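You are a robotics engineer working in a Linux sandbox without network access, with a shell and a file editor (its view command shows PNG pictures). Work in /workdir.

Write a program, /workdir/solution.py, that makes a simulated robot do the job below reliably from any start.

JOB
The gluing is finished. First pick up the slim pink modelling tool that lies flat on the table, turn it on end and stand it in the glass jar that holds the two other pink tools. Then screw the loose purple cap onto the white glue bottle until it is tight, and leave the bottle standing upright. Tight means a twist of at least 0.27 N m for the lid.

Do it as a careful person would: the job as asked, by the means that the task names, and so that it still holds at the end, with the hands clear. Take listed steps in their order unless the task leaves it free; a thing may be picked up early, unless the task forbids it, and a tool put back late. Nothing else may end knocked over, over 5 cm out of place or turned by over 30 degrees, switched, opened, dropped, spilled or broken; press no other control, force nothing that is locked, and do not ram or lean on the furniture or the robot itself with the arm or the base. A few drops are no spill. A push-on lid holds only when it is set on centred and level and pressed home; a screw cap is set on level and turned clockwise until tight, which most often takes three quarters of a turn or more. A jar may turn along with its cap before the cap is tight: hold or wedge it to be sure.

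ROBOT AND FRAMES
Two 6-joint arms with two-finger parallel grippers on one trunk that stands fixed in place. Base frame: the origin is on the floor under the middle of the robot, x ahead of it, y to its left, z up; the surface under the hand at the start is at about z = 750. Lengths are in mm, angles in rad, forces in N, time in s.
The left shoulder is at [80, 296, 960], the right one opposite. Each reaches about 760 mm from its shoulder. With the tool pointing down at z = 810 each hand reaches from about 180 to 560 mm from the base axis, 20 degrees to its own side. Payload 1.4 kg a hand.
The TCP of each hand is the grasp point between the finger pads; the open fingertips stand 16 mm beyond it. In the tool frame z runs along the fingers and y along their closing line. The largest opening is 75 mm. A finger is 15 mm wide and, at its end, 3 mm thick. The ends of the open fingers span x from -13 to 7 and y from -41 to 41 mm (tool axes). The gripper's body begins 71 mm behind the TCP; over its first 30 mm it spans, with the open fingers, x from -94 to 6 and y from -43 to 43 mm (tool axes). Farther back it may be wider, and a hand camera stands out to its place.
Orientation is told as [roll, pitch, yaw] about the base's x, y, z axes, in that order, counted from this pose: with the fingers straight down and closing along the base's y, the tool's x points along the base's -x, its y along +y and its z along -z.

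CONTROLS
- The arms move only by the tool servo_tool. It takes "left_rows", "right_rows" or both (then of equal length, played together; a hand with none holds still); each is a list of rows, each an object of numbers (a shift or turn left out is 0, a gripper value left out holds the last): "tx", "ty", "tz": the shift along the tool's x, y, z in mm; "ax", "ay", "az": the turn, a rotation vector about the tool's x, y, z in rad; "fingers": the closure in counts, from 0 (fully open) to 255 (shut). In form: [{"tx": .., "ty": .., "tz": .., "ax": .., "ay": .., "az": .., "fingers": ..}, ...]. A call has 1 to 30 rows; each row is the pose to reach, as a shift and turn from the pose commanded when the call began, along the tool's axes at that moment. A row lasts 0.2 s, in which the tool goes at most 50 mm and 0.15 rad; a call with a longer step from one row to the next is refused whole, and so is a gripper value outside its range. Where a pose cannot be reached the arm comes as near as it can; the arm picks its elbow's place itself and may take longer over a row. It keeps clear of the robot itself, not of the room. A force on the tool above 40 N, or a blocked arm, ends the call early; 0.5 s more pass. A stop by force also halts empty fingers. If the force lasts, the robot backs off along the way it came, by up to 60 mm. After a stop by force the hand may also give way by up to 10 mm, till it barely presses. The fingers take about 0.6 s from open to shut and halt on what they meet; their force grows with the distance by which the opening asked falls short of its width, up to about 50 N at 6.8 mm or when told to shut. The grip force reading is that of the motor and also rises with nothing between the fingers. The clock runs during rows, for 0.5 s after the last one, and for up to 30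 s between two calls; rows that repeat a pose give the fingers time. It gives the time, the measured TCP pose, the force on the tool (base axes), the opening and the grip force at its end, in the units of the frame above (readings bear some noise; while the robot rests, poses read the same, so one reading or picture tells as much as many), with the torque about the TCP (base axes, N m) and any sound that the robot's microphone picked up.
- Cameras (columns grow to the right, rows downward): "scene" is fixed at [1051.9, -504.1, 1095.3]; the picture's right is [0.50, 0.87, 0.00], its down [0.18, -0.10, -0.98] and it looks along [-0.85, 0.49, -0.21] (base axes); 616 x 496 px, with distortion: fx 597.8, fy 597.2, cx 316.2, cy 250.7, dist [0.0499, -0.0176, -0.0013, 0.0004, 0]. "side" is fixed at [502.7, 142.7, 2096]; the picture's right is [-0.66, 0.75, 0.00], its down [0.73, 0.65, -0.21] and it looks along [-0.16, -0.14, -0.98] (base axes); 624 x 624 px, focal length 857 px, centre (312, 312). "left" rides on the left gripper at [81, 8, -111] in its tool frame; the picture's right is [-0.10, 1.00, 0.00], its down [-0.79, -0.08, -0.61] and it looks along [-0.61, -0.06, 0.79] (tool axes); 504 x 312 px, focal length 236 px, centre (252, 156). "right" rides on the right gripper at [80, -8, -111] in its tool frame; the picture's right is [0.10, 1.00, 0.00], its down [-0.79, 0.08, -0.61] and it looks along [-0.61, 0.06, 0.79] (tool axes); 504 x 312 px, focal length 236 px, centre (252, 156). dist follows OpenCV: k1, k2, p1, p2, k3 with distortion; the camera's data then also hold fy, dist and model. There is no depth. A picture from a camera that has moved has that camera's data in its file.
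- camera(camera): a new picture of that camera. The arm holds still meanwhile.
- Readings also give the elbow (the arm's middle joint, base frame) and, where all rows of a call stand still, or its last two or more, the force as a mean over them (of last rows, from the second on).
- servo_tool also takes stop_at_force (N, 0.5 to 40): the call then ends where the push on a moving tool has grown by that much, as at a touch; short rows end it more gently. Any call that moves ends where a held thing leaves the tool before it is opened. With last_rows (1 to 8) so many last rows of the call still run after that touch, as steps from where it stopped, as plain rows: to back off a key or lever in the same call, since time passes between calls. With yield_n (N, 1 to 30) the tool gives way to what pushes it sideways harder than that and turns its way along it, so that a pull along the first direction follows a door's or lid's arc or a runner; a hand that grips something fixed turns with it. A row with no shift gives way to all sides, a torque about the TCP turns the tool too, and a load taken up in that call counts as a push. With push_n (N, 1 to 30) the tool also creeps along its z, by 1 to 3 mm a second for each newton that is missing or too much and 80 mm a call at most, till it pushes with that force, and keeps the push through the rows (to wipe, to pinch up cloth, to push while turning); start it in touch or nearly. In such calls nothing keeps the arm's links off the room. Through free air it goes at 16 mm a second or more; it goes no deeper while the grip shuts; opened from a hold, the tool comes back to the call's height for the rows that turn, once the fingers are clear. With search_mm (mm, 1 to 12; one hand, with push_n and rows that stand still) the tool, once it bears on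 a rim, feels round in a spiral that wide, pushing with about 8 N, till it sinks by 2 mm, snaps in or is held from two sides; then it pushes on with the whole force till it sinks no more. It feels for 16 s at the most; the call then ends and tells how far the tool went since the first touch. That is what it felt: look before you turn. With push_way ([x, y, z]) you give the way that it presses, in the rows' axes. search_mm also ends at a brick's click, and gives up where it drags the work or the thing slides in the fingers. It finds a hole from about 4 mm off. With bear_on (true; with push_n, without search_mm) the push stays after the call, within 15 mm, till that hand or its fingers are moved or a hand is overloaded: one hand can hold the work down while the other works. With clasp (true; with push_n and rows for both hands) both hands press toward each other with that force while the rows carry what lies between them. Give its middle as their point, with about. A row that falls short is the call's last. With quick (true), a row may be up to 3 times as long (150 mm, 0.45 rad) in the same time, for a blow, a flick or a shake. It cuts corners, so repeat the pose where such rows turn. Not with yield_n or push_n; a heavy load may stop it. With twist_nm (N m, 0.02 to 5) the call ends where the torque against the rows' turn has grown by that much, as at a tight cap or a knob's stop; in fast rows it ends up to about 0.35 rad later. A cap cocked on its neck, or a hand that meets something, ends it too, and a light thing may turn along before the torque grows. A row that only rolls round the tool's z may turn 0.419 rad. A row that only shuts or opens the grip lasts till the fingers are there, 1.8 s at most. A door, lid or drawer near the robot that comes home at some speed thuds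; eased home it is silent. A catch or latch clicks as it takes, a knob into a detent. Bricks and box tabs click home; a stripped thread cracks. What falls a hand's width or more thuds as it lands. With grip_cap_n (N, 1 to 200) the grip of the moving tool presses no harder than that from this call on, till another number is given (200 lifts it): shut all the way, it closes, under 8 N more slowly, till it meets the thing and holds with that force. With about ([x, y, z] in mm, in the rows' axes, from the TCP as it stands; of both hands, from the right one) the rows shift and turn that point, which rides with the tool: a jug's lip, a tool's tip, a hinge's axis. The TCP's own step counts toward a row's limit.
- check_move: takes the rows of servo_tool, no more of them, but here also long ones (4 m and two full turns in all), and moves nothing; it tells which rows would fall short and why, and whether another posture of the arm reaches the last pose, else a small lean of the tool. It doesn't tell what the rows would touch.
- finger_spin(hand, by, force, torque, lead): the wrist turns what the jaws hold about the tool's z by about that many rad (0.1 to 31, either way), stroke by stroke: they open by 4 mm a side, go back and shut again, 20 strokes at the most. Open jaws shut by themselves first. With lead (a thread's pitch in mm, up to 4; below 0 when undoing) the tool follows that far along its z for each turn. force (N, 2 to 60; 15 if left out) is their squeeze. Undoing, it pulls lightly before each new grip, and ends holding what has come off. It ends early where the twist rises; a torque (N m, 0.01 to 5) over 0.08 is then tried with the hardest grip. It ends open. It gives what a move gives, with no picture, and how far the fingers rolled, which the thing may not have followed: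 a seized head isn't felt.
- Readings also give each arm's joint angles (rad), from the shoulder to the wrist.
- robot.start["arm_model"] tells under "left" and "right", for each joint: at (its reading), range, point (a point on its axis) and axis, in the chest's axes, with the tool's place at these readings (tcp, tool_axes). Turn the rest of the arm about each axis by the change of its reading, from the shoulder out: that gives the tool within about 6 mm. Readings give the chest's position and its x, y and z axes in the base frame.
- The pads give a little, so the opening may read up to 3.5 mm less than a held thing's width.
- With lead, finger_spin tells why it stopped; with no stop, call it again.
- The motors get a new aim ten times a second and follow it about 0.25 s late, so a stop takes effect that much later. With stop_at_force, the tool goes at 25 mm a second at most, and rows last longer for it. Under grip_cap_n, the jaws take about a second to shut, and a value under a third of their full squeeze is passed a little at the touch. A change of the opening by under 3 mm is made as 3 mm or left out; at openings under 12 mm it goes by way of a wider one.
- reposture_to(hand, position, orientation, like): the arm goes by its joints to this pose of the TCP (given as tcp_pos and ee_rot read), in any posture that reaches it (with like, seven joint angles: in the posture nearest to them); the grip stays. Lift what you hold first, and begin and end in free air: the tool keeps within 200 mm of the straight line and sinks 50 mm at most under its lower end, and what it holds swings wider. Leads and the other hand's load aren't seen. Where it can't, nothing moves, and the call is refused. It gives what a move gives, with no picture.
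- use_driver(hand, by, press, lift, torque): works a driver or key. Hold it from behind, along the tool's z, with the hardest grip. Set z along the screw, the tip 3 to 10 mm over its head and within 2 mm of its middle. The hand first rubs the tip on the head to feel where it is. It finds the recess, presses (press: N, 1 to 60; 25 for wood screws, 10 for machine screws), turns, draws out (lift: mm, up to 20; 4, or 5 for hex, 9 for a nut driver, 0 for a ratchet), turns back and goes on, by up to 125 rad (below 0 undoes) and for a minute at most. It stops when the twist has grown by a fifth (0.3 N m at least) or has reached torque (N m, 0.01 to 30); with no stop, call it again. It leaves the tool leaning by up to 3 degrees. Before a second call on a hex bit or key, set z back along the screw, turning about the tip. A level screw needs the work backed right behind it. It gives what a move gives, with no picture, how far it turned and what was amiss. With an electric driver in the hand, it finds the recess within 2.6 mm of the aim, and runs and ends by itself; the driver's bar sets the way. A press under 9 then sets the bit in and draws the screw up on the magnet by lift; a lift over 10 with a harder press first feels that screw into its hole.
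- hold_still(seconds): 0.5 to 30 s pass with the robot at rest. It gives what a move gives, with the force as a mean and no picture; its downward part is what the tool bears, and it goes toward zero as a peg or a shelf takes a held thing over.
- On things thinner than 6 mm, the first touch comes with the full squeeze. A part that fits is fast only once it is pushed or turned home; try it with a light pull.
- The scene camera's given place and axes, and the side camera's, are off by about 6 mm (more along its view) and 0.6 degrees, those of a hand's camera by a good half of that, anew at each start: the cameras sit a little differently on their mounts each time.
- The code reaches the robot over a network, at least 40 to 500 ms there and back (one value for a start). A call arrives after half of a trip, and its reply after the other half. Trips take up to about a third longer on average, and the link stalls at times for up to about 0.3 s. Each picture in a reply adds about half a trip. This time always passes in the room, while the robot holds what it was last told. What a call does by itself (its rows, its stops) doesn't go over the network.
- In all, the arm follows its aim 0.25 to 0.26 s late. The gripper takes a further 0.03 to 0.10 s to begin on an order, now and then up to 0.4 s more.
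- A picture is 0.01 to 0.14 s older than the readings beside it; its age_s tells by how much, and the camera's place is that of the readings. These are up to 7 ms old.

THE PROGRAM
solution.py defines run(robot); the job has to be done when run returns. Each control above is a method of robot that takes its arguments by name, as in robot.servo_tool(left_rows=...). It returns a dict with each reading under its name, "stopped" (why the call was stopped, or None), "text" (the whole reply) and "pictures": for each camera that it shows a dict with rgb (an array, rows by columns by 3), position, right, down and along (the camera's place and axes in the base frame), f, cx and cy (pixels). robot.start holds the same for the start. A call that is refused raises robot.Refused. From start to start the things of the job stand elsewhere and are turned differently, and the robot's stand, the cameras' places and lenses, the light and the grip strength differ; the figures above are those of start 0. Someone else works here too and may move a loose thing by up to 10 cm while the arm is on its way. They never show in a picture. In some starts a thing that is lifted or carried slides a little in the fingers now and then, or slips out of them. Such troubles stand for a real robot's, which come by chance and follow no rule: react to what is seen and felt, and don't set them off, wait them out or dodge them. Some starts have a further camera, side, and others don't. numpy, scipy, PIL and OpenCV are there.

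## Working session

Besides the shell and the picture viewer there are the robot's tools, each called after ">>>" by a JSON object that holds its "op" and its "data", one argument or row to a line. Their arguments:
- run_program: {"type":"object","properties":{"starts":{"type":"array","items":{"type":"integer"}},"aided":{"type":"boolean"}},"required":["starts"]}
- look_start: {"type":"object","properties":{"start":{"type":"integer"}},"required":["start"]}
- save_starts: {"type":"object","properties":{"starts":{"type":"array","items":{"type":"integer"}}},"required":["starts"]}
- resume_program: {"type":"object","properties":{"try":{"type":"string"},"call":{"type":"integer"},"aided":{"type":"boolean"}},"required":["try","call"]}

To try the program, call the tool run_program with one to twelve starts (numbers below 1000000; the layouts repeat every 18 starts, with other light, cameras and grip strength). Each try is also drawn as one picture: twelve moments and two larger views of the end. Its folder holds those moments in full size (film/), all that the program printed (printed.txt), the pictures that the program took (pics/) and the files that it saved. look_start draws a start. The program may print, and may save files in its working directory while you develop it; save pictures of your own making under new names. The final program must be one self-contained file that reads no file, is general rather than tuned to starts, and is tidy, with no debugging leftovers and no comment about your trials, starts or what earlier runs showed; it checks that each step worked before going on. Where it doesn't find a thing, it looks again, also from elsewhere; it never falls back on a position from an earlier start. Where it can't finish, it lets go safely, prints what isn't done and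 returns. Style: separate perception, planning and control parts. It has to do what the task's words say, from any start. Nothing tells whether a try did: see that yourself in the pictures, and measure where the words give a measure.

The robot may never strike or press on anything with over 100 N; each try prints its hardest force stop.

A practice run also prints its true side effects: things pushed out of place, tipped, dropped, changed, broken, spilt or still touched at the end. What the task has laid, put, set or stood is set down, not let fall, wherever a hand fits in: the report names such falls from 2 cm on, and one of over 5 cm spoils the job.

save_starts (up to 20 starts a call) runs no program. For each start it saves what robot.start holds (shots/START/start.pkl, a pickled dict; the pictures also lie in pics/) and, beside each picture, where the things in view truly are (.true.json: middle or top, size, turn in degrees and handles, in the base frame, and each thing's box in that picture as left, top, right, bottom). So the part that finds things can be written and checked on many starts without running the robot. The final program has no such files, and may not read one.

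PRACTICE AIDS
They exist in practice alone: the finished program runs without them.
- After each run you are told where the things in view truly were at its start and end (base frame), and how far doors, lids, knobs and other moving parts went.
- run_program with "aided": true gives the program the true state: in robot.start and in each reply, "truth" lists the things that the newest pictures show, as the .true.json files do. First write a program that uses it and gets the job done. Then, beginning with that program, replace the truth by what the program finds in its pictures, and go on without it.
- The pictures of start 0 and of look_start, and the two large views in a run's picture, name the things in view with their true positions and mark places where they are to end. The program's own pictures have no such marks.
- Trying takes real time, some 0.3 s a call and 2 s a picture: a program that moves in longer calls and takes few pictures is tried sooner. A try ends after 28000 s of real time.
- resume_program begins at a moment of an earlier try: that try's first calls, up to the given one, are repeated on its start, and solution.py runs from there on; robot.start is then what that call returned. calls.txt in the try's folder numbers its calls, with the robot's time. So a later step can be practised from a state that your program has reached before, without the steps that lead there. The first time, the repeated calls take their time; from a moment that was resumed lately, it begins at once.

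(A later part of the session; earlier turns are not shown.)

```bash
cd /workdir && cat src/30_space.py src/35_plans.py src/36_toolplans.py src/37_capplans.py
```

```text
# ---------------------------------------------------------------------------
# Planning: the shapes of the arms, the free space, and routes through it
# ---------------------------------------------------------------------------

def beads(a, b, radius, step):
    """Spheres (x, y, z, r) strung from a to b."""
    a, b = np.array(a, float), np.array(b, float)
    share = np.linspace(0, 1, int(np.ceil(np.linalg.norm(b - a) / step)) + 1)[:, None]
    return np.c_[a + share * (b - a), np.full(len(share), radius)]


# the finger on the +y side when shut: at each z, how far it reaches along -x and along +y
FINGER = np.vstack([beads([7, y, z], [back, y, z], 0, 12)
                    for z, back, thick in [(16, -10, 3), (6, -17, 4), (-5, -26, 7), (-15, -37, 10), (-25, -48, 14),
                                           (-33, -59, 18), (-41, -72, 23), (-49, -100, 29), (-66, -100, 29)]
                    for y in (0, thick)])
HAND_BODY = np.vstack([beads([-84, y, -78], [-4, y, -78], 14, 16) for y in (-33, -11, 11, 33)]
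                      + [beads([-44, 0, -100], [-44, 0, -180], 30, 16), [[-82, 0, -102, 19]]])
NOTHING = np.zeros((0, 4))


def fingers(gap):
    finger = FINGER + [0, gap / 2, 0, 0]
    return np.vstack([finger, finger * [1, -1, 1, 1]])


class Body:
    """An arm, its hand and the hand's load as spheres that ride on the links."""

    def __init__(self, arm, gap, load=NOTHING):
        chain, box = arm.chain, arm.camera.world([0, 0, -11])
        self.arm, self.loaded = arm, len(load) > 0
        self.hand = np.vstack([load, fingers(gap), HAND_BODY, [[*box, 19]], beads([-16, 0, -130], box, 6, 12)])
        motor = chain.home.world(chain.wrist) + chain.axes[4] * chain.signs[4] * 52
        parts = {5: np.c_[chain.home.world(self.hand[:, :3]), self.hand[:, 3]],
                 3: np.vstack([[[*motor, 41]], beads(chain.points[3], motor, 36, 30)]),
                 2: np.vstack([[[*chain.points[3], 46]], beads(chain.points[2], chain.points[3], 38, 35)])}
        spheres = np.vstack(list(parts.values()))
        self.centres, self.radii = spheres[:, :3], spheres[:, 3]
        self.joint = np.repeat(list(parts), [len(part) for part in parts.values()])
        self.tips = np.flatnonzero((self.hand[:, 2] > -20) | (np.arange(len(self.hand)) < len(load)))

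    def at(self, path):
        """The spheres' centres for each set of joint angles."""
        chain, params, path = self.arm.chain, self.arm.params, np.array(path)
        angles = path + self.arm.offsets(path, params) - chain.q0
        centres = np.repeat(self.centres[None], len(path), 0)
        for j in reversed(range(6)):
            R, end = Rotation.from_rotvec(-angles[:, j, None] * chain.axes[j]).as_matrix(), (self.joint >= j).sum()
            centres[:, :end] = (centres[:, :end] - chain.points[j]) @ R + chain.points[j]
        return centres + params[6:9]

    def spheres(self, q):
        return np.c_[self.at([q])[0], self.radii]


def sphere_gap(a, b):
    return float((cdist(a[:, :3], b[:, :3]) - a[:, 3:] - b[:, 3]).min())


class Space:
    """Distances to whatever stands on the table, and to the spheres of the other arm."""

    def __init__(self, heights, spheres=NOTHING):
        solid = (LEVELS <= heights[..., None]) & (heights[..., None] > TABLE_Z + 2.5 * CELL)
        for x, y, z, radius in spheres:
            rows, columns = np.nonzero(within((x, y), radius + CELL))
            centres = GRID[rows, columns, None] + LEVELS[:, None] * UP
            solid[rows, columns] |= np.linalg.norm(centres - [x, y, z], axis=2) < max(radius - CELL / 2, CELL)
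        self.field = ndimage.distance_transform_edt(~solid, CELL).astype(np.float32) - CELL / 2

    def distances(self, points):
        cells = (points - GRID[0, 0] - TABLE_Z * UP) / CELL
        return ndimage.map_coordinates(self.field, np.moveaxis(cells, -1, 0), order=1, cval=200.0)

    def gaps(self, body, path, touching=False):
        """The least room round a body for each set of joint angles; `touching` tips may be on the table."""
        return self.least_gaps(body, body.at(path), touching)

    def least_gaps(self, body, centres, touching=False):
        heights = centres[..., 2] - TABLE_Z
        heights[:, body.tips] += 200 * touching
        return (np.minimum(self.distances(centres), heights) - body.radii).min(1)

    def room(self, body, poses, touching=False):
        """The least room at some hand poses; very negative where the arm does not reach one."""
        path = []
        for pose in poses:
            path.append(body.arm.solve(pose))
            if body.arm.slack(path[-1]) < 0.04:
                return -999.0
        return float(self.gaps(body, path, touching).min())


LEVERS = np.array([450, 450, 350, 250, 200, 130])     # about how far the hand goes for each joint's rad


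def filled(corners, step=9.0):
    """Joint angles at short steps through some corners."""
    return np.vstack([np.linspace(a, b, 2 + int(np.linalg.norm((b - a) * LEVERS) / step))[1:]
                      for a, b in zip(corners, corners[1:])])


def route(body, space, start, goal, wanted=32.0):
    """Corners of a short and low way in joint space that keeps well clear of everything, or None."""
    def cost(vias):
        corners = np.vstack([start, vias, goal])
        centres = body.at(filled(corners))
        lack, heights = (wanted - space.least_gaps(body, centres)).clip(0), centres[:, 0, 2]
        length = np.linalg.norm(np.diff(corners, axis=0) * LEVERS, axis=1).sum()
        return length + 3 * heights.max() + (lack ** 3).sum() / 60 + 3 * lack.max() ** 2

    if not body.loaded and space.gaps(body, filled([start, goal])).min() > wanted:
        return [goal]
    lowest, highest = (body.arm.chain.limits + [0.05, -0.05]).T
    lowest[2] = 0.5
    guesses = [start + np.outer(shares, goal - start) - np.outer([0.7, 1, 1, 0.7], lift) * size
               for shares in ([0, 0.2, 0.8, 1], [0.2, 0.4, 0.6, 0.8]) for size in (0, 0.12, 0.25, 0.45)
               for lift in ([0, 1, 0, 0, 0, 0], [0, 1, -0.4, -0.6, 0, 0])]
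    best, vias = min(((cost(v), v) for v in np.clip(guesses, lowest, highest)), key=lambda pair: pair[0])
    random = np.random.default_rng(0)
    for spread in np.geomspace(45, 5, 1500 if body.loaded else 350):
        change = random.normal(size=6) * (random.random(6) < 0.6) * spread / LEVERS
        trial = np.clip(vias + np.outer(random.random(4) < 0.4, change), lowest, highest)
        if (value := cost(trial)) < best:
            best, vias = value, trial
    ends, least = space.gaps(body, [start, goal]).min(), space.gaps(body, filled([start, *vias, goal])).min()
    return [*vias, goal] if least > min(ends - 3, 6) else None
# ---------------------------------------------------------------------------
# Planning: where to look from
# ---------------------------------------------------------------------------

# bearing from the arm's base toward the other side, radius, height, outward tilt, twist, finger gap
SURVEY = [(-8, 280, 1025, 6, 0, 75), (-5, 370, 1030, 14, 15, 75), (-2, 430, 1040, 20, 60, 75),
          (8, 430, 1040, 20, 100, 75), (20, 440, 1030, 18, 108, 0), (28, 470, 1035, 22, 70, 0),
          (22, 370, 1025, 13, 45, 0), (16, 290, 1020, 6, 15, 0), (18, 220, 1020, 2, -5, 0),
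          (42, 260, 1020, 4, 0, 0), (36, 360, 1030, 14, 0, 0), (42, 440, 1030, 19, -15, 0),
          (52, 470, 1030, 22, -65, 0), (56, 430, 1030, 15, -105, 0), (40, 470, 1035, 22, -105, 0),
          (22, 440, 1035, 20, -100, 0)]
PARKED = (-22, 260, 1070, 18, 0)


def posture(arm, bearing, radius, z, tilt, twist):
    """Joint angles for a hand pose told about the arm's own base, alike for both sides."""
    inward = -np.sign(arm.chain.base[1])
    az = inward * np.radians(bearing)
    R = hand_axes(az, np.radians(tilt)) @ turn([0, 0, -inward * np.radians(twist)])
    return arm.solve(Pose(at_height(arm.chain.base + radius * heading(az), z), R))


def straight(arm, a, b, step=10.0):
    """Joint angles along a straight move, or None if it leaves the arm's range."""
    length = max(np.linalg.norm(b.p - a.p), 150 * np.linalg.norm(rotvec(a.R.T @ b.R)))
    path = [arm.solve(a.toward(b, share)) for share in np.linspace(0, 1, 2 + int(length / step))[1:]]
    return None if any(q is None or abs(arm.chain.clip(q) - q).max() > 0.1 for q in path) else path


def sees(camera, space, target):
    """Whether a point is in the part of the picture that shut fingers leave free, with nothing before it."""
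    x, y, depth = camera.local(target)
    framed = abs(x) < 0.8 * depth and -0.5 * depth < y < min(1.2 * abs(x) - 0.3 * depth, 0.25 * depth)
    return framed and space.distances(np.linspace(camera.p, target + 45 * unit(camera.p - target), 25)).min() > 3


def viewpoints(body, space, targets, count):
    """Joint angles from which a hand's camera sees some points, close by and from different sides."""
    arm, found, chosen = body.arm, [], []
    for bearing, radius, tilt, twist in product(range(-15, 60, 8), range(240, 520, 45), (2, 22), range(-110, 111, 22)):
        q = posture(arm, bearing, radius, 1030, tilt + (radius - 235) / 11, twist)
        if arm.slack(q) > 0.05:
            camera = arm.camera_pose(q)
            offset = camera.p - np.mean(targets, 0)
            if unit(offset)[2] < 0.8 and all(sees(camera, space, t) for t in targets) and space.gaps(body, [q])[0] > 32:
                found.append((q, offset))

    def worth(index):
        offset = found[index][1]
        return min([0.5] + [np.linalg.norm(unit(offset) - unit(other)) for _, other in chosen]) / np.linalg.norm(offset)

    while found and len(chosen) < count:
        chosen.append(found.pop(max(range(len(found)), key=worth)))
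    return sorted((q for q, _ in chosen), key=lambda q: q[5])
# ---------------------------------------------------------------------------
# Planning: the modelling tool
# ---------------------------------------------------------------------------

TOOL_GAP = 23.0             # opening of the fingers round the tool
TOOL_END_GRIP = 36.0        # how far from its middle the tool is held to stand it in the jar
HOVER = 40.0                # height from which a hand goes straight down to a grip
JAR_HOVER = 30.0            # and from which it goes down to where the tool hangs over the jar
AMPLE = 12.0                # more room than this is no better


class ToolGrip:
    """A way to hold the lying tool: the hand's body toward one end, and its camera toward the other."""

    def __init__(self, way, along, pitch, roll):
        self.way, self.along, self.pitch, self.roll = way, along, np.radians(pitch), np.radians(roll)

    def pose(self, rod, rise=0.0):
        axis = self.way * rod.axis
        R = turn(self.roll * axis) @ hand_axes(azimuth(axis), self.pitch)
        lowest = (fingers(2 * TOOL_RADIUS)[:, :3] @ R[2]).min()
        return Pose.placing([-1.5, 0, 12], rod.at(self.way * self.along), R).shifted(
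            (rise - lowest - TOOL_RADIUS + R[2] @ [-1.5, 0, 12]) * UP)

    def held(self, rod):
        """The tool in the hand's frame, its axis toward the short end."""
        return Rod(rod.centre, self.way * rod.axis).seen_from(self.pose(rod))

    def room(self, body, space, rod):
        return space.room(body, [self.pose(rod, rise) for rise in (HOVER, 0)], touching=True)


def tool_spheres(held):
    return beads(*held.at([-TOOL_LENGTH / 2, TOOL_LENGTH / 2]), TOOL_RADIUS, 10)


def jar_slot(scene):
    """A nearly upright place in the jar that is clear of the other tools and leans away from them."""
    others = cKDTree(np.vstack([scene.jar_tools, [0, 0, 999]]))
    slots = []
    for bearing, swing in product(np.radians(np.arange(0, 360, 10)), np.radians([-30, 30])):
        foot, neck = 16 * heading(bearing) - (JAR_HEIGHT - 6) * UP, 18 * heading(bearing + swing)
        distances = others.query(np.linspace(foot, neck, 12)[2:])[0].clip(1, 18)
        slots.append((np.mean(distances ** -2), foot, neck))
    _, foot, neck = min(slots, key=first)
    return Rod(scene.jar + foot + TOOL_LENGTH / 2 * unit(neck - foot), neck - foot)


def holding(held, rod, yaw):
    """The hand pose, pointing toward `yaw`, that has the held tool at a nearly upright place."""
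    def frame(axis, ahead):
        side = unit(np.cross(axis, ahead))
        return np.array([axis, side, np.cross(axis, side)]).T
    return Pose.placing(held.centre, rod.centre, frame(rod.axis, heading(yaw)) @ frame(held.axis, UP).T)


def plan_insertion(arm, space, scene, held, slot):
    """Room, and the hand's poses over the jar, down in it, and drawn back from it."""
    body, best = Body(arm, TOOL_GAP), (-999.0, None)
    body.radii[body.tips] = -30                # the fingertips are meant to come close to the rim
    sunk = holding(held, slot, 0).world(FINGER[FINGER[:, 2] > -30, :3])[:, 2].min() - (scene.jar[2] + 9)
    place = Rod(slot.at(max(-sunk, 0)), slot.axis)
    entry = scene.jar + 0.4 * at_height(slot.centre - scene.jar, 0) + 24 * UP
    radial = azimuth(scene.jar - arm.chain.base)
    for swing in np.radians(np.arange(-50, 51, 10)):
        down = holding(held, place, radial + swing)
        over = down.shifted(entry - place.at(-TOOL_LENGTH / 2))
        back = down.shifted(-65 * heading(radial + swing) + 12 * UP)
        room = space.room(body, [over.toward(down, share) for share in (1, 0, 0.3, 0.6)]
                          + [back, over.shifted(JAR_HOVER * UP)])
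        best = max(best, (min(room, 30) - 6 * abs(swing), (over, down, back)), key=first)
    return best


def first(pair):
    return pair[0]


def end_grips(arm, space, scene):
    """Grips near either end of the tool, each with what it costs at the jar."""
    grips, slot = [], jar_slot(scene)
    for pitch in (-14, -9, -3, 3):
        held = ToolGrip(1, TOOL_END_GRIP, pitch, 0).held(scene.tool)
        cost = max(AMPLE + 6 - plan_insertion(arm, space, scene, held, slot)[0], 0)
        grips += [(cost + abs(roll) / 8, ToolGrip(way, TOOL_END_GRIP, pitch, roll))
                  for way, roll in product((1, -1), (0, -6, 6, -12, 12)) if cost < 25]
    least = min((cost for cost, _ in grips), default=0)
    return [(cost - least, grip) for cost, grip in grips]


def laying_places(scene):
    """Bare places for the tool, each with the effort of getting it there."""
    bare, rod, places = scene.bare_room(), scene.tool, []
    for x, y, swing in product(*[np.arange(-150, 151, 10)] * 2, np.radians(np.arange(-90, 91, 10))):
        place = Rod(rod.centre + [x, y, 0], heading(azimuth(rod.axis) + swing))
        if read_map(bare, place.centre[None])[0] > 5:
            spare = read_map(bare, place.at(np.linspace(-82, 82, 21))).min()
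            if spare > 5:
                places.append((np.hypot(x, y) / 40 + max(np.hypot(x, y) - 110, 0) / 20 + 3 * abs(swing) + max(12 - spare, 0) / 2, place))
    return sorted(places, key=first)[:700]


def plan_tool(arm, scene, enough):
    """The grip to take; and, if the tool cannot be taken by an end where it lies, how and where to lay it down."""
    space, body = Space(scene.heights()), Body(arm, TOOL_GAP)
    ends = end_grips(arm, space, scene)

    def rate(grips, rod):
        return [(min(grip.room(body, space, rod), AMPLE) - cost, grip) for cost, grip in grips]

    def best(grips, rod):
        return max(rate(grips, rod), key=first, default=(-999.0, None))

    plans = [(*best(ends, scene.tool), None)]
    if plans[0][0] < enough:
        grips = [(abs(along) / 25 + abs(pitch) / 8 + roll ** 2 / 75, ToolGrip(way, along, pitch, roll)) for way, along, pitch, roll
                 in product((1, -1), range(-36, 25, 6), (-10, 0, 10, 20, 30, 45), (0, -6, 6, -12, 12, -20, 20, -28, 28))]
        takes = sorted(rate(grips, scene.tool), key=first)[-25:]
        places = [(best(ends, place)[0] - effort - max(apart(place.centre, arm.chain.base) - 500, 0) / 15, place)
                  for effort, place in laying_places(scene)]
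        for (worth, place), (taking, grip) in product(sorted(places, key=first)[-40:], takes):
            laying, lay = best([(abs(roll) / 8, ToolGrip(grip.way, grip.along, np.degrees(grip.pitch), roll))
                                for roll in (0, -6, 6, -12, 12)], place)
            marks = [worth, taking, laying]
            plans.append((min(marks) + np.mean(marks) / 4, grip, (lay, place)));DBG[id(plans[-1][2])]=marks
    worth, grip, relay = max(plans, key=first)
    DBG['plan'] = plans[0][0], worth, *DBG.get(id(relay),[])
    return (grip, relay) if worth > -4 else (None, None)
# ---------------------------------------------------------------------------
# Planning: the cap and the bottle
# ---------------------------------------------------------------------------

CAP_GAP, BOTTLE_GAP = 42.0, 70.0        # openings of the fingers round the cap and round the bottle
PINCH = np.array([-1.0, 0.0, 9.0])      # the point between the fingers that lies on the cap's axis
CAP_HOVER = 30.0                        # height from which the hand goes straight down to the cap on the bottle
CAP_ASIDE = 26.0                        # how far aside the held cap lets the camera see the bottle's mouth
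RIM_ASIDE = 6.0                         # how far aside it is sure to land on the rim
CAP_LOAD = np.array([[*PINCH, CAP_RADIUS + 2]])
DABS = np.vstack([ring(0 * UP, 1.2 * k, 1 + 5 * k) for k in range(4)])      # where to try for the neck
YAWS = np.radians(np.arange(-180, 180, 5))


def cap_grip(foot, yaw, pitch):
    """The hand's pose round an upright cap, with the fingertips just short of its underside."""
    R = hand_axes(yaw, pitch)
    reach = ((FINGER[:, :3] - PINCH) @ -R[2]).max()
    return Pose.placing(PINCH, foot + (reach + 2.5) * UP, R)


def yaw_rooms(body, space, foot, pitch, rises, aside=0.0, others=NOTHING):
    """For each yaw of a grip on the cap: the room round the hand at some heights over it, and the wrist's roll."""
    rooms, rolls = np.full(len(YAWS), -999.0), np.zeros(len(YAWS))
    for i, yaw in enumerate(YAWS):
        poses = [cap_grip(foot + rise * UP + aside * heading(yaw), yaw, pitch) for rise in rises]
        rooms[i] = space.room(body, poses, touching=True)
        if rooms[i] > -999:
            q = body.arm.solve(poses[0])
            rolls[i] = q[5]
            if len(others) and rooms[i] > -5:
                rooms[i] = min(rooms[i], sphere_gap(body.spheres(q), others))
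    return rooms, rolls


def plan_pick(arm, scene):
    """The pitch and yaw with which to take the cap, and the yaw with which to set it on."""
    body, plans = Body(arm, CAP_GAP), []
    round_cap, round_bottle = Space(scene.heights("cap")), Space(scene.heights("cap bottle"))
    for pitch in np.radians([0, -10, 10, -20, 20, -30]):
        taking = yaw_rooms(body, round_cap, scene.cap, pitch, (0, HOVER, 2.5 * HOVER))[0]
        setting = np.minimum(yaw_rooms(body, round_bottle, scene.bottle, pitch, (-CAP_SUNK, 20))[0],
                             yaw_rooms(body, round_bottle, scene.bottle, pitch, (20,), CAP_ASIDE)[0])
        for i in taking.argsort()[-6:]:
            worths = setting.clip(None, 25) - 2 * abs(wrap(YAWS - YAWS[i]))
            worth = min(taking[i], 22, setting.max()) + worths.max() / 5 - 12 * abs(pitch)
            plans.append((worth, (pitch, YAWS[i], YAWS[worths.argmax()])))
    worth, plan = max(plans, key=first)
    DBG['pick'] = worth
    return plan if worth > -4 else None


class Stroke:
    """A clockwise sweep of the hand round the cap."""

    def __init__(self, pitch, yaw, sweep):
        self.pitch, self.yaw, self.sweep = pitch, yaw, sweep

    def pose(self, foot, turned=0.0):
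        return cap_grip(foot, self.yaw - turned, self.pitch)


def plan_stroke(body, space, foot, pitches, sweeps, others=NOTHING):
    """Room, worth and the best stroke of one of some pitches and sweeps (both in degrees)."""
    plans = []
    for pitch in np.radians(pitches):
        rooms, rolls = yaw_rooms(body, space, foot, pitch, (0,), others=others)
        starts = np.minimum(rooms, yaw_rooms(body, space, foot, pitch, (CAP_HOVER,))[0])
        for i, sweep in product(np.flatnonzero(starts > -20), sweeps):
            passed = (i - np.arange(sweep // 5 + 1)) % len(YAWS)
            if abs(np.diff(rolls[passed])).max() < 0.5:
                room = min(starts[i], rooms[passed].min())
                worth = min(room, 18) + 6 * np.log(sweep / max(sweeps)) - 6 * abs(pitch)
                plans.append((worth, room, Stroke(pitch, YAWS[i], np.radians(sweep))))
    return max(plans, key=first, default=(-999.0, -999.0, None))


class Hold:
    """A way for a nearly level hand to take the bottle round its body."""

    def __init__(self, yaw, tilt, height):
        self.yaw, self.R, self.height = yaw, hand_axes(yaw, np.pi / 2 - tilt), height

    def pose(self, mouth):
        return Pose.placing([-2, 0, 6], mouth + (self.height - BOTTLE_HEIGHT) * UP, self.R)

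    def way_in(self, mouth):
        """Poses from well above and behind the bottle to the hold."""
        return [self.pose(mouth).shifted(rise * UP - back * heading(self.yaw))
                for rise, back in ((130, 80), (75, 65), (35, 50), (12, 28), (0, 0))]


def standing_places(scene):
    """Places for the bottle's mouth, each with the effort of getting it there."""
    bare, places = scene.bare_room("cap bottle"), []
    room = ndimage.distance_transform_edt(scene.heights("cap bottle") < TABLE_Z + 6, CELL) - CELL / 2
    for x, y in product(np.arange(-144, 145, 12), repeat=2):
        place, length = scene.bottle + [x, y, 0], np.hypot(x, y)
        way = read_map(room, np.linspace(scene.bottle, place, 15)) - BOTTLE_RADIUS
        if length == 0 or read_map(bare, place[None])[0] > BOTTLE_RADIUS + 3 and way.min() > min(way[0] - 1, 7):
            places.append((2 * (length > 0) + length / 50, place))
    return places


def plan_tightening(holder, turner, scene):
    """Where to stand the bottle, how one arm holds it there, and the stroke of the other."""
    space, holds, plans = Space(scene.heights("cap bottle")), [], []
    holding_body, turning_body = Body(holder, BOTTLE_GAP), Body(turner, CAP_GAP)
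    for effort, place in standing_places(scene):
        radial, rated = azimuth(place - holder.chain.base), []
        for swing, (tilt, height) in product(np.arange(-21, 36, 7), ((8, 96), (14, 85), (20, 76), (24, 70))):
            hold = Hold(radial + np.radians(swing), np.radians(tilt), height)
            room = space.room(holding_body, [hold.pose(place)])
            if room > 0:
                room = min(room, space.room(holding_body, hold.way_in(place)))
            rated.append((min(room, 18) - effort - max(tilt - 20, 0) * 1.5, room, place, hold))
        holds += sorted(rated, key=first)[-3:]
    for worth, room, place, hold in sorted(holds, key=first)[-40:]:
        if room > -3:
            turning, turn_room, stroke = plan_stroke(turning_body, space, place - CAP_SUNK * UP, (-20, -30, -40, -50),
                                                     (20, 30, 45, 60), holding_body.spheres(holder.solve(hold.pose(place))))
            if stroke is not None:
                way = [stroke.pose(mouth - CAP_SUNK * UP) for mouth in np.linspace(scene.bottle, place, 6)]
                least = min(room, turn_room, space.room(turning_body, way + [way[0].shifted(CAP_HOVER * UP)]))
                plans.append((worth + turning + 2 * min(least, 18), least, (place, hold, stroke), (room, turn_room, least)))
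    worth, room, plan, rooms = max(plans, key=first, default=(0, -999.0, None, 0))
    DBG['tight'] = rooms
    return plan if room > -3 else None
```

```bash
cd /workdir && cat src/40_control.py
```

```text
# ---------------------------------------------------------------------------
# Control: one arm
# ---------------------------------------------------------------------------

FRICTION = np.array([3, 10, 7, 5, 3, 5]) / 1000      # how far each joint trails its aim, in rad
STIFFNESS = np.array([80, 80, 80, 10, 10, 10.0])     # N m per rad


class Setback(Exception):
    """A step did not go as planned."""


def need(thing, complaint):
    """Pass on what is there or true; anything else is a setback."""
    if thing is None or isinstance(thing, (bool, np.bool_)) and not thing:
        raise Setback(complaint)
    return thing


class Link:
    """The robot, with its latest readings."""

    def __init__(self, robot):
        self.robot, self.readings = robot, dict(robot.start)

    def call(self, control, **arguments):
        try:
            reply = getattr(self.robot, control)(**arguments)
        except self.robot.Refused as refusal:
            raise Setback(f"a call was refused: {refusal}") from refusal
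        self.readings.update(reply)
        return reply


def camera_place(picture):
    axes = np.array([picture["right"], picture["down"], picture["along"]]).T
    return Pose(picture["position"], Rotation.from_matrix(axes).as_matrix())


class Hand:
    """Moves one arm in true (calibrated) coordinates and takes its pictures."""

    def __init__(self, link, name):
        self.link, self.name = link, name
        self.command = self.read_pose()
        camera = camera_place(link.robot.start["pictures"][name])
        self.arm = Arm(name, link.robot.start, Pose(self.command.local(camera.p), self.command.R.T @ camera.R))
        self.load = NOTHING                              # spheres of what the fingers hold
        self.contact, self.press = np.zeros(3), 0.0      # where the hand bears down, and how hard
        self.sag, self.touching = np.zeros(6), False     # how far the joints hang from their aim in free air
        self.way_out = []                                # poses that lead out of a tight place

    def read(self, key):
        return self.link.readings[f"{self.name}_{key}"]

    def read_pose(self):
        return Pose(self.read("tcp_pos"),
                    Rotation.from_euler("xyz", self.read("ee_rot")).as_matrix() @ POINTING_DOWN)

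    def _joints(self, nominal):
        q = self.arm.chain.inverse(nominal)
        return np.array(self.read("joint angles"))[JOINTS] if q is None else q

    @property
    def q(self):
        return self._joints(self.read_pose())

    @property
    def aim(self):
        """The joint angles last commanded."""
        return self._joints(self.command)

    @property
    def pose(self):
        return self.arm.pose(self.q)

    @property
    def gap(self):
        return self.read("finger_gap")

    @property
    def body(self):
        return Body(self.arm, self.gap, self.load)

    @property
    def spheres(self):
        return self.body.spheres(self.q)

    def _send(self, poses, gap=None, **options):
        """Play nominal poses as rows."""
        for index in range(0, len(poses), 30):
            batch, rows = poses[index:index + 30], []
            for pose in batch:
                step = np.r_[self.command.local(pose.p), rotvec(self.command.R.T @ pose.R)]
                rows.append(dict(zip(("tx", "ty", "tz", "ax", "ay", "az"), map(float, step))))
                if gap is not None:
                    rows[-1]["fingers"] = float(np.clip(255 - 3.33 * gap, 0, 255) if gap < 75 else 0)
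            reply = self.link.call("servo_tool", **{self.name + "_rows": rows}, **options)
            if reply["stopped"] or "out of reach" in reply["text"]:
                self.command, self.press = self.read_pose(), 0.0
                raise Setback(f"the {self.name} arm stopped: {reply['stopped'] or 'out of reach'}")
            self.command = batch[-1]

    def _strain(self, q, press):
        """How far the aim must lie past the joints for the fingers to press down with a force."""
        pose, points, axes = self.arm.links(q)
        return np.cross(axes, pose.world(self.contact) - points) @ (-press * UP) / 1000 / STIFFNESS

    def follow(self, path, speed=140.0, rest=1, press=0.0, **options):
        """Go through joint angles at up to `speed` mm/s, leading each joint by its friction."""
        chain, q = self.arm.chain, self.q
        corners = np.array([q, *path])
        marks = np.r_[0, np.cumsum([chain.travel(a, b) + 1e-6 for a, b in zip(corners, corners[1:])])]
        count = max(int(marks[-1] / (0.2 * speed)) + (4 if marks[-1] > 12 else 1), int(abs(press - self.press) / 2))
        pace = np.minimum(np.minimum(np.arange(count) + 1.0, 0.7 * np.arange(count, 0, -1) - 0.3), 2.5)
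        lead, poses = self.aim - q - self._strain(q, self.press), []
        if not self.touching:
            self.sag = lead - lead.clip(-FRICTION, FRICTION)
        for share in np.cumsum(pace) / pace.sum():
            previous, q = q, np.array([np.interp(share * marks[-1], marks, joint) for joint in corners.T])
            bias = self.sag * np.exp(-share * marks[-1] / 150)
            lead = (lead + 3 * (q - previous)).clip(bias - FRICTION, bias + FRICTION)
            aim = q + lead + self._strain(q, self.press + share * (press - self.press))
            poses.append(chain.forward(chain.clip(aim)))
        self.press, self.touching = press, False
        self._send(poses + poses[-1:] * rest, **options)

    def line(self, *targets, speed=60.0, **options):
        """Go straight from pose to pose."""
        parts = [straight(self.arm, a, b) for a, b in zip((self.pose,) + targets, targets)]
        need(None not in parts, f"the {self.name} arm does not reach a pose")
        self.follow(sum(parts, []), speed, **options)

    def settle(self, target, within=1.0, **options):
        """Go straight to a pose and work off what the soft joints leave of the way."""
        for _ in range(5):
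            here = self.pose
            if np.linalg.norm(here.p - target.p) < within and np.linalg.norm(rotvec(here.R.T @ target.R)) < 0.012 * within:
                break
            self.line(target, speed=40, **options)

    def probe(self, *targets):
        """Go through some poses and down to the last; tells whether the hand stays short of it, bearing on something."""
        self.line(*targets, speed=25, rest=2)
        self.touching = True
        return self.pose.p[2] > targets[-1].p[2] + 2.3

    def touch_down(self, target, beyond):
        """Go down to a pose and at most `beyond` mm on; tells whether the hand met something."""
        for depth in np.arange(3, beyond + 1, 3):
            height = self.pose.p[2]
            if self.probe(target.shifted(-depth * UP)) and self.pose.p[2] > height - 1.5:
                return True
        return False

    def withdraw(self):
        poses, self.way_out = self.way_out, []
        if poses:
            self.line(*poses)

    def travel(self, goal, space, **options):
        """Go to joint angles or to a pose, round everything that is in the way."""
        self.withdraw()
        goal = need(self.arm.solve(goal) if isinstance(goal, Pose) else goal, f"the {self.name} arm does not reach a pose")
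        path = route(self.body, space, self.q, goal)
        if path is None:
            self.line(self.pose.shifted(HOVER * UP))
            path = need(route(self.body, space, self.q, goal), f"the {self.name} arm finds no clear way")
        self.follow(path, 110 if len(self.load) else 140, **options)

    def open(self, gap):
        self.load = NOTHING
        self._send([self.command] * 3, gap=gap)

    def close(self, force):
        self._send([self.command] * 6, gap=0, grip_cap_n=force)

    def holds(self, width):
        return -4 < self.gap - width < 3

    def check_grip(self, width, thing):
        need(self.holds(width), f"the {thing} is not in the {self.name} hand")

    def look(self):
        picture = self.link.robot.camera(camera=self.name)["pictures"][self.name]
        camera, mount = camera_place(picture), self.arm.camera
        return View(picture, self.arm, self._joints(Pose.placing(mount.p, camera.p, camera.R @ mount.R.T)), self.gap)
```

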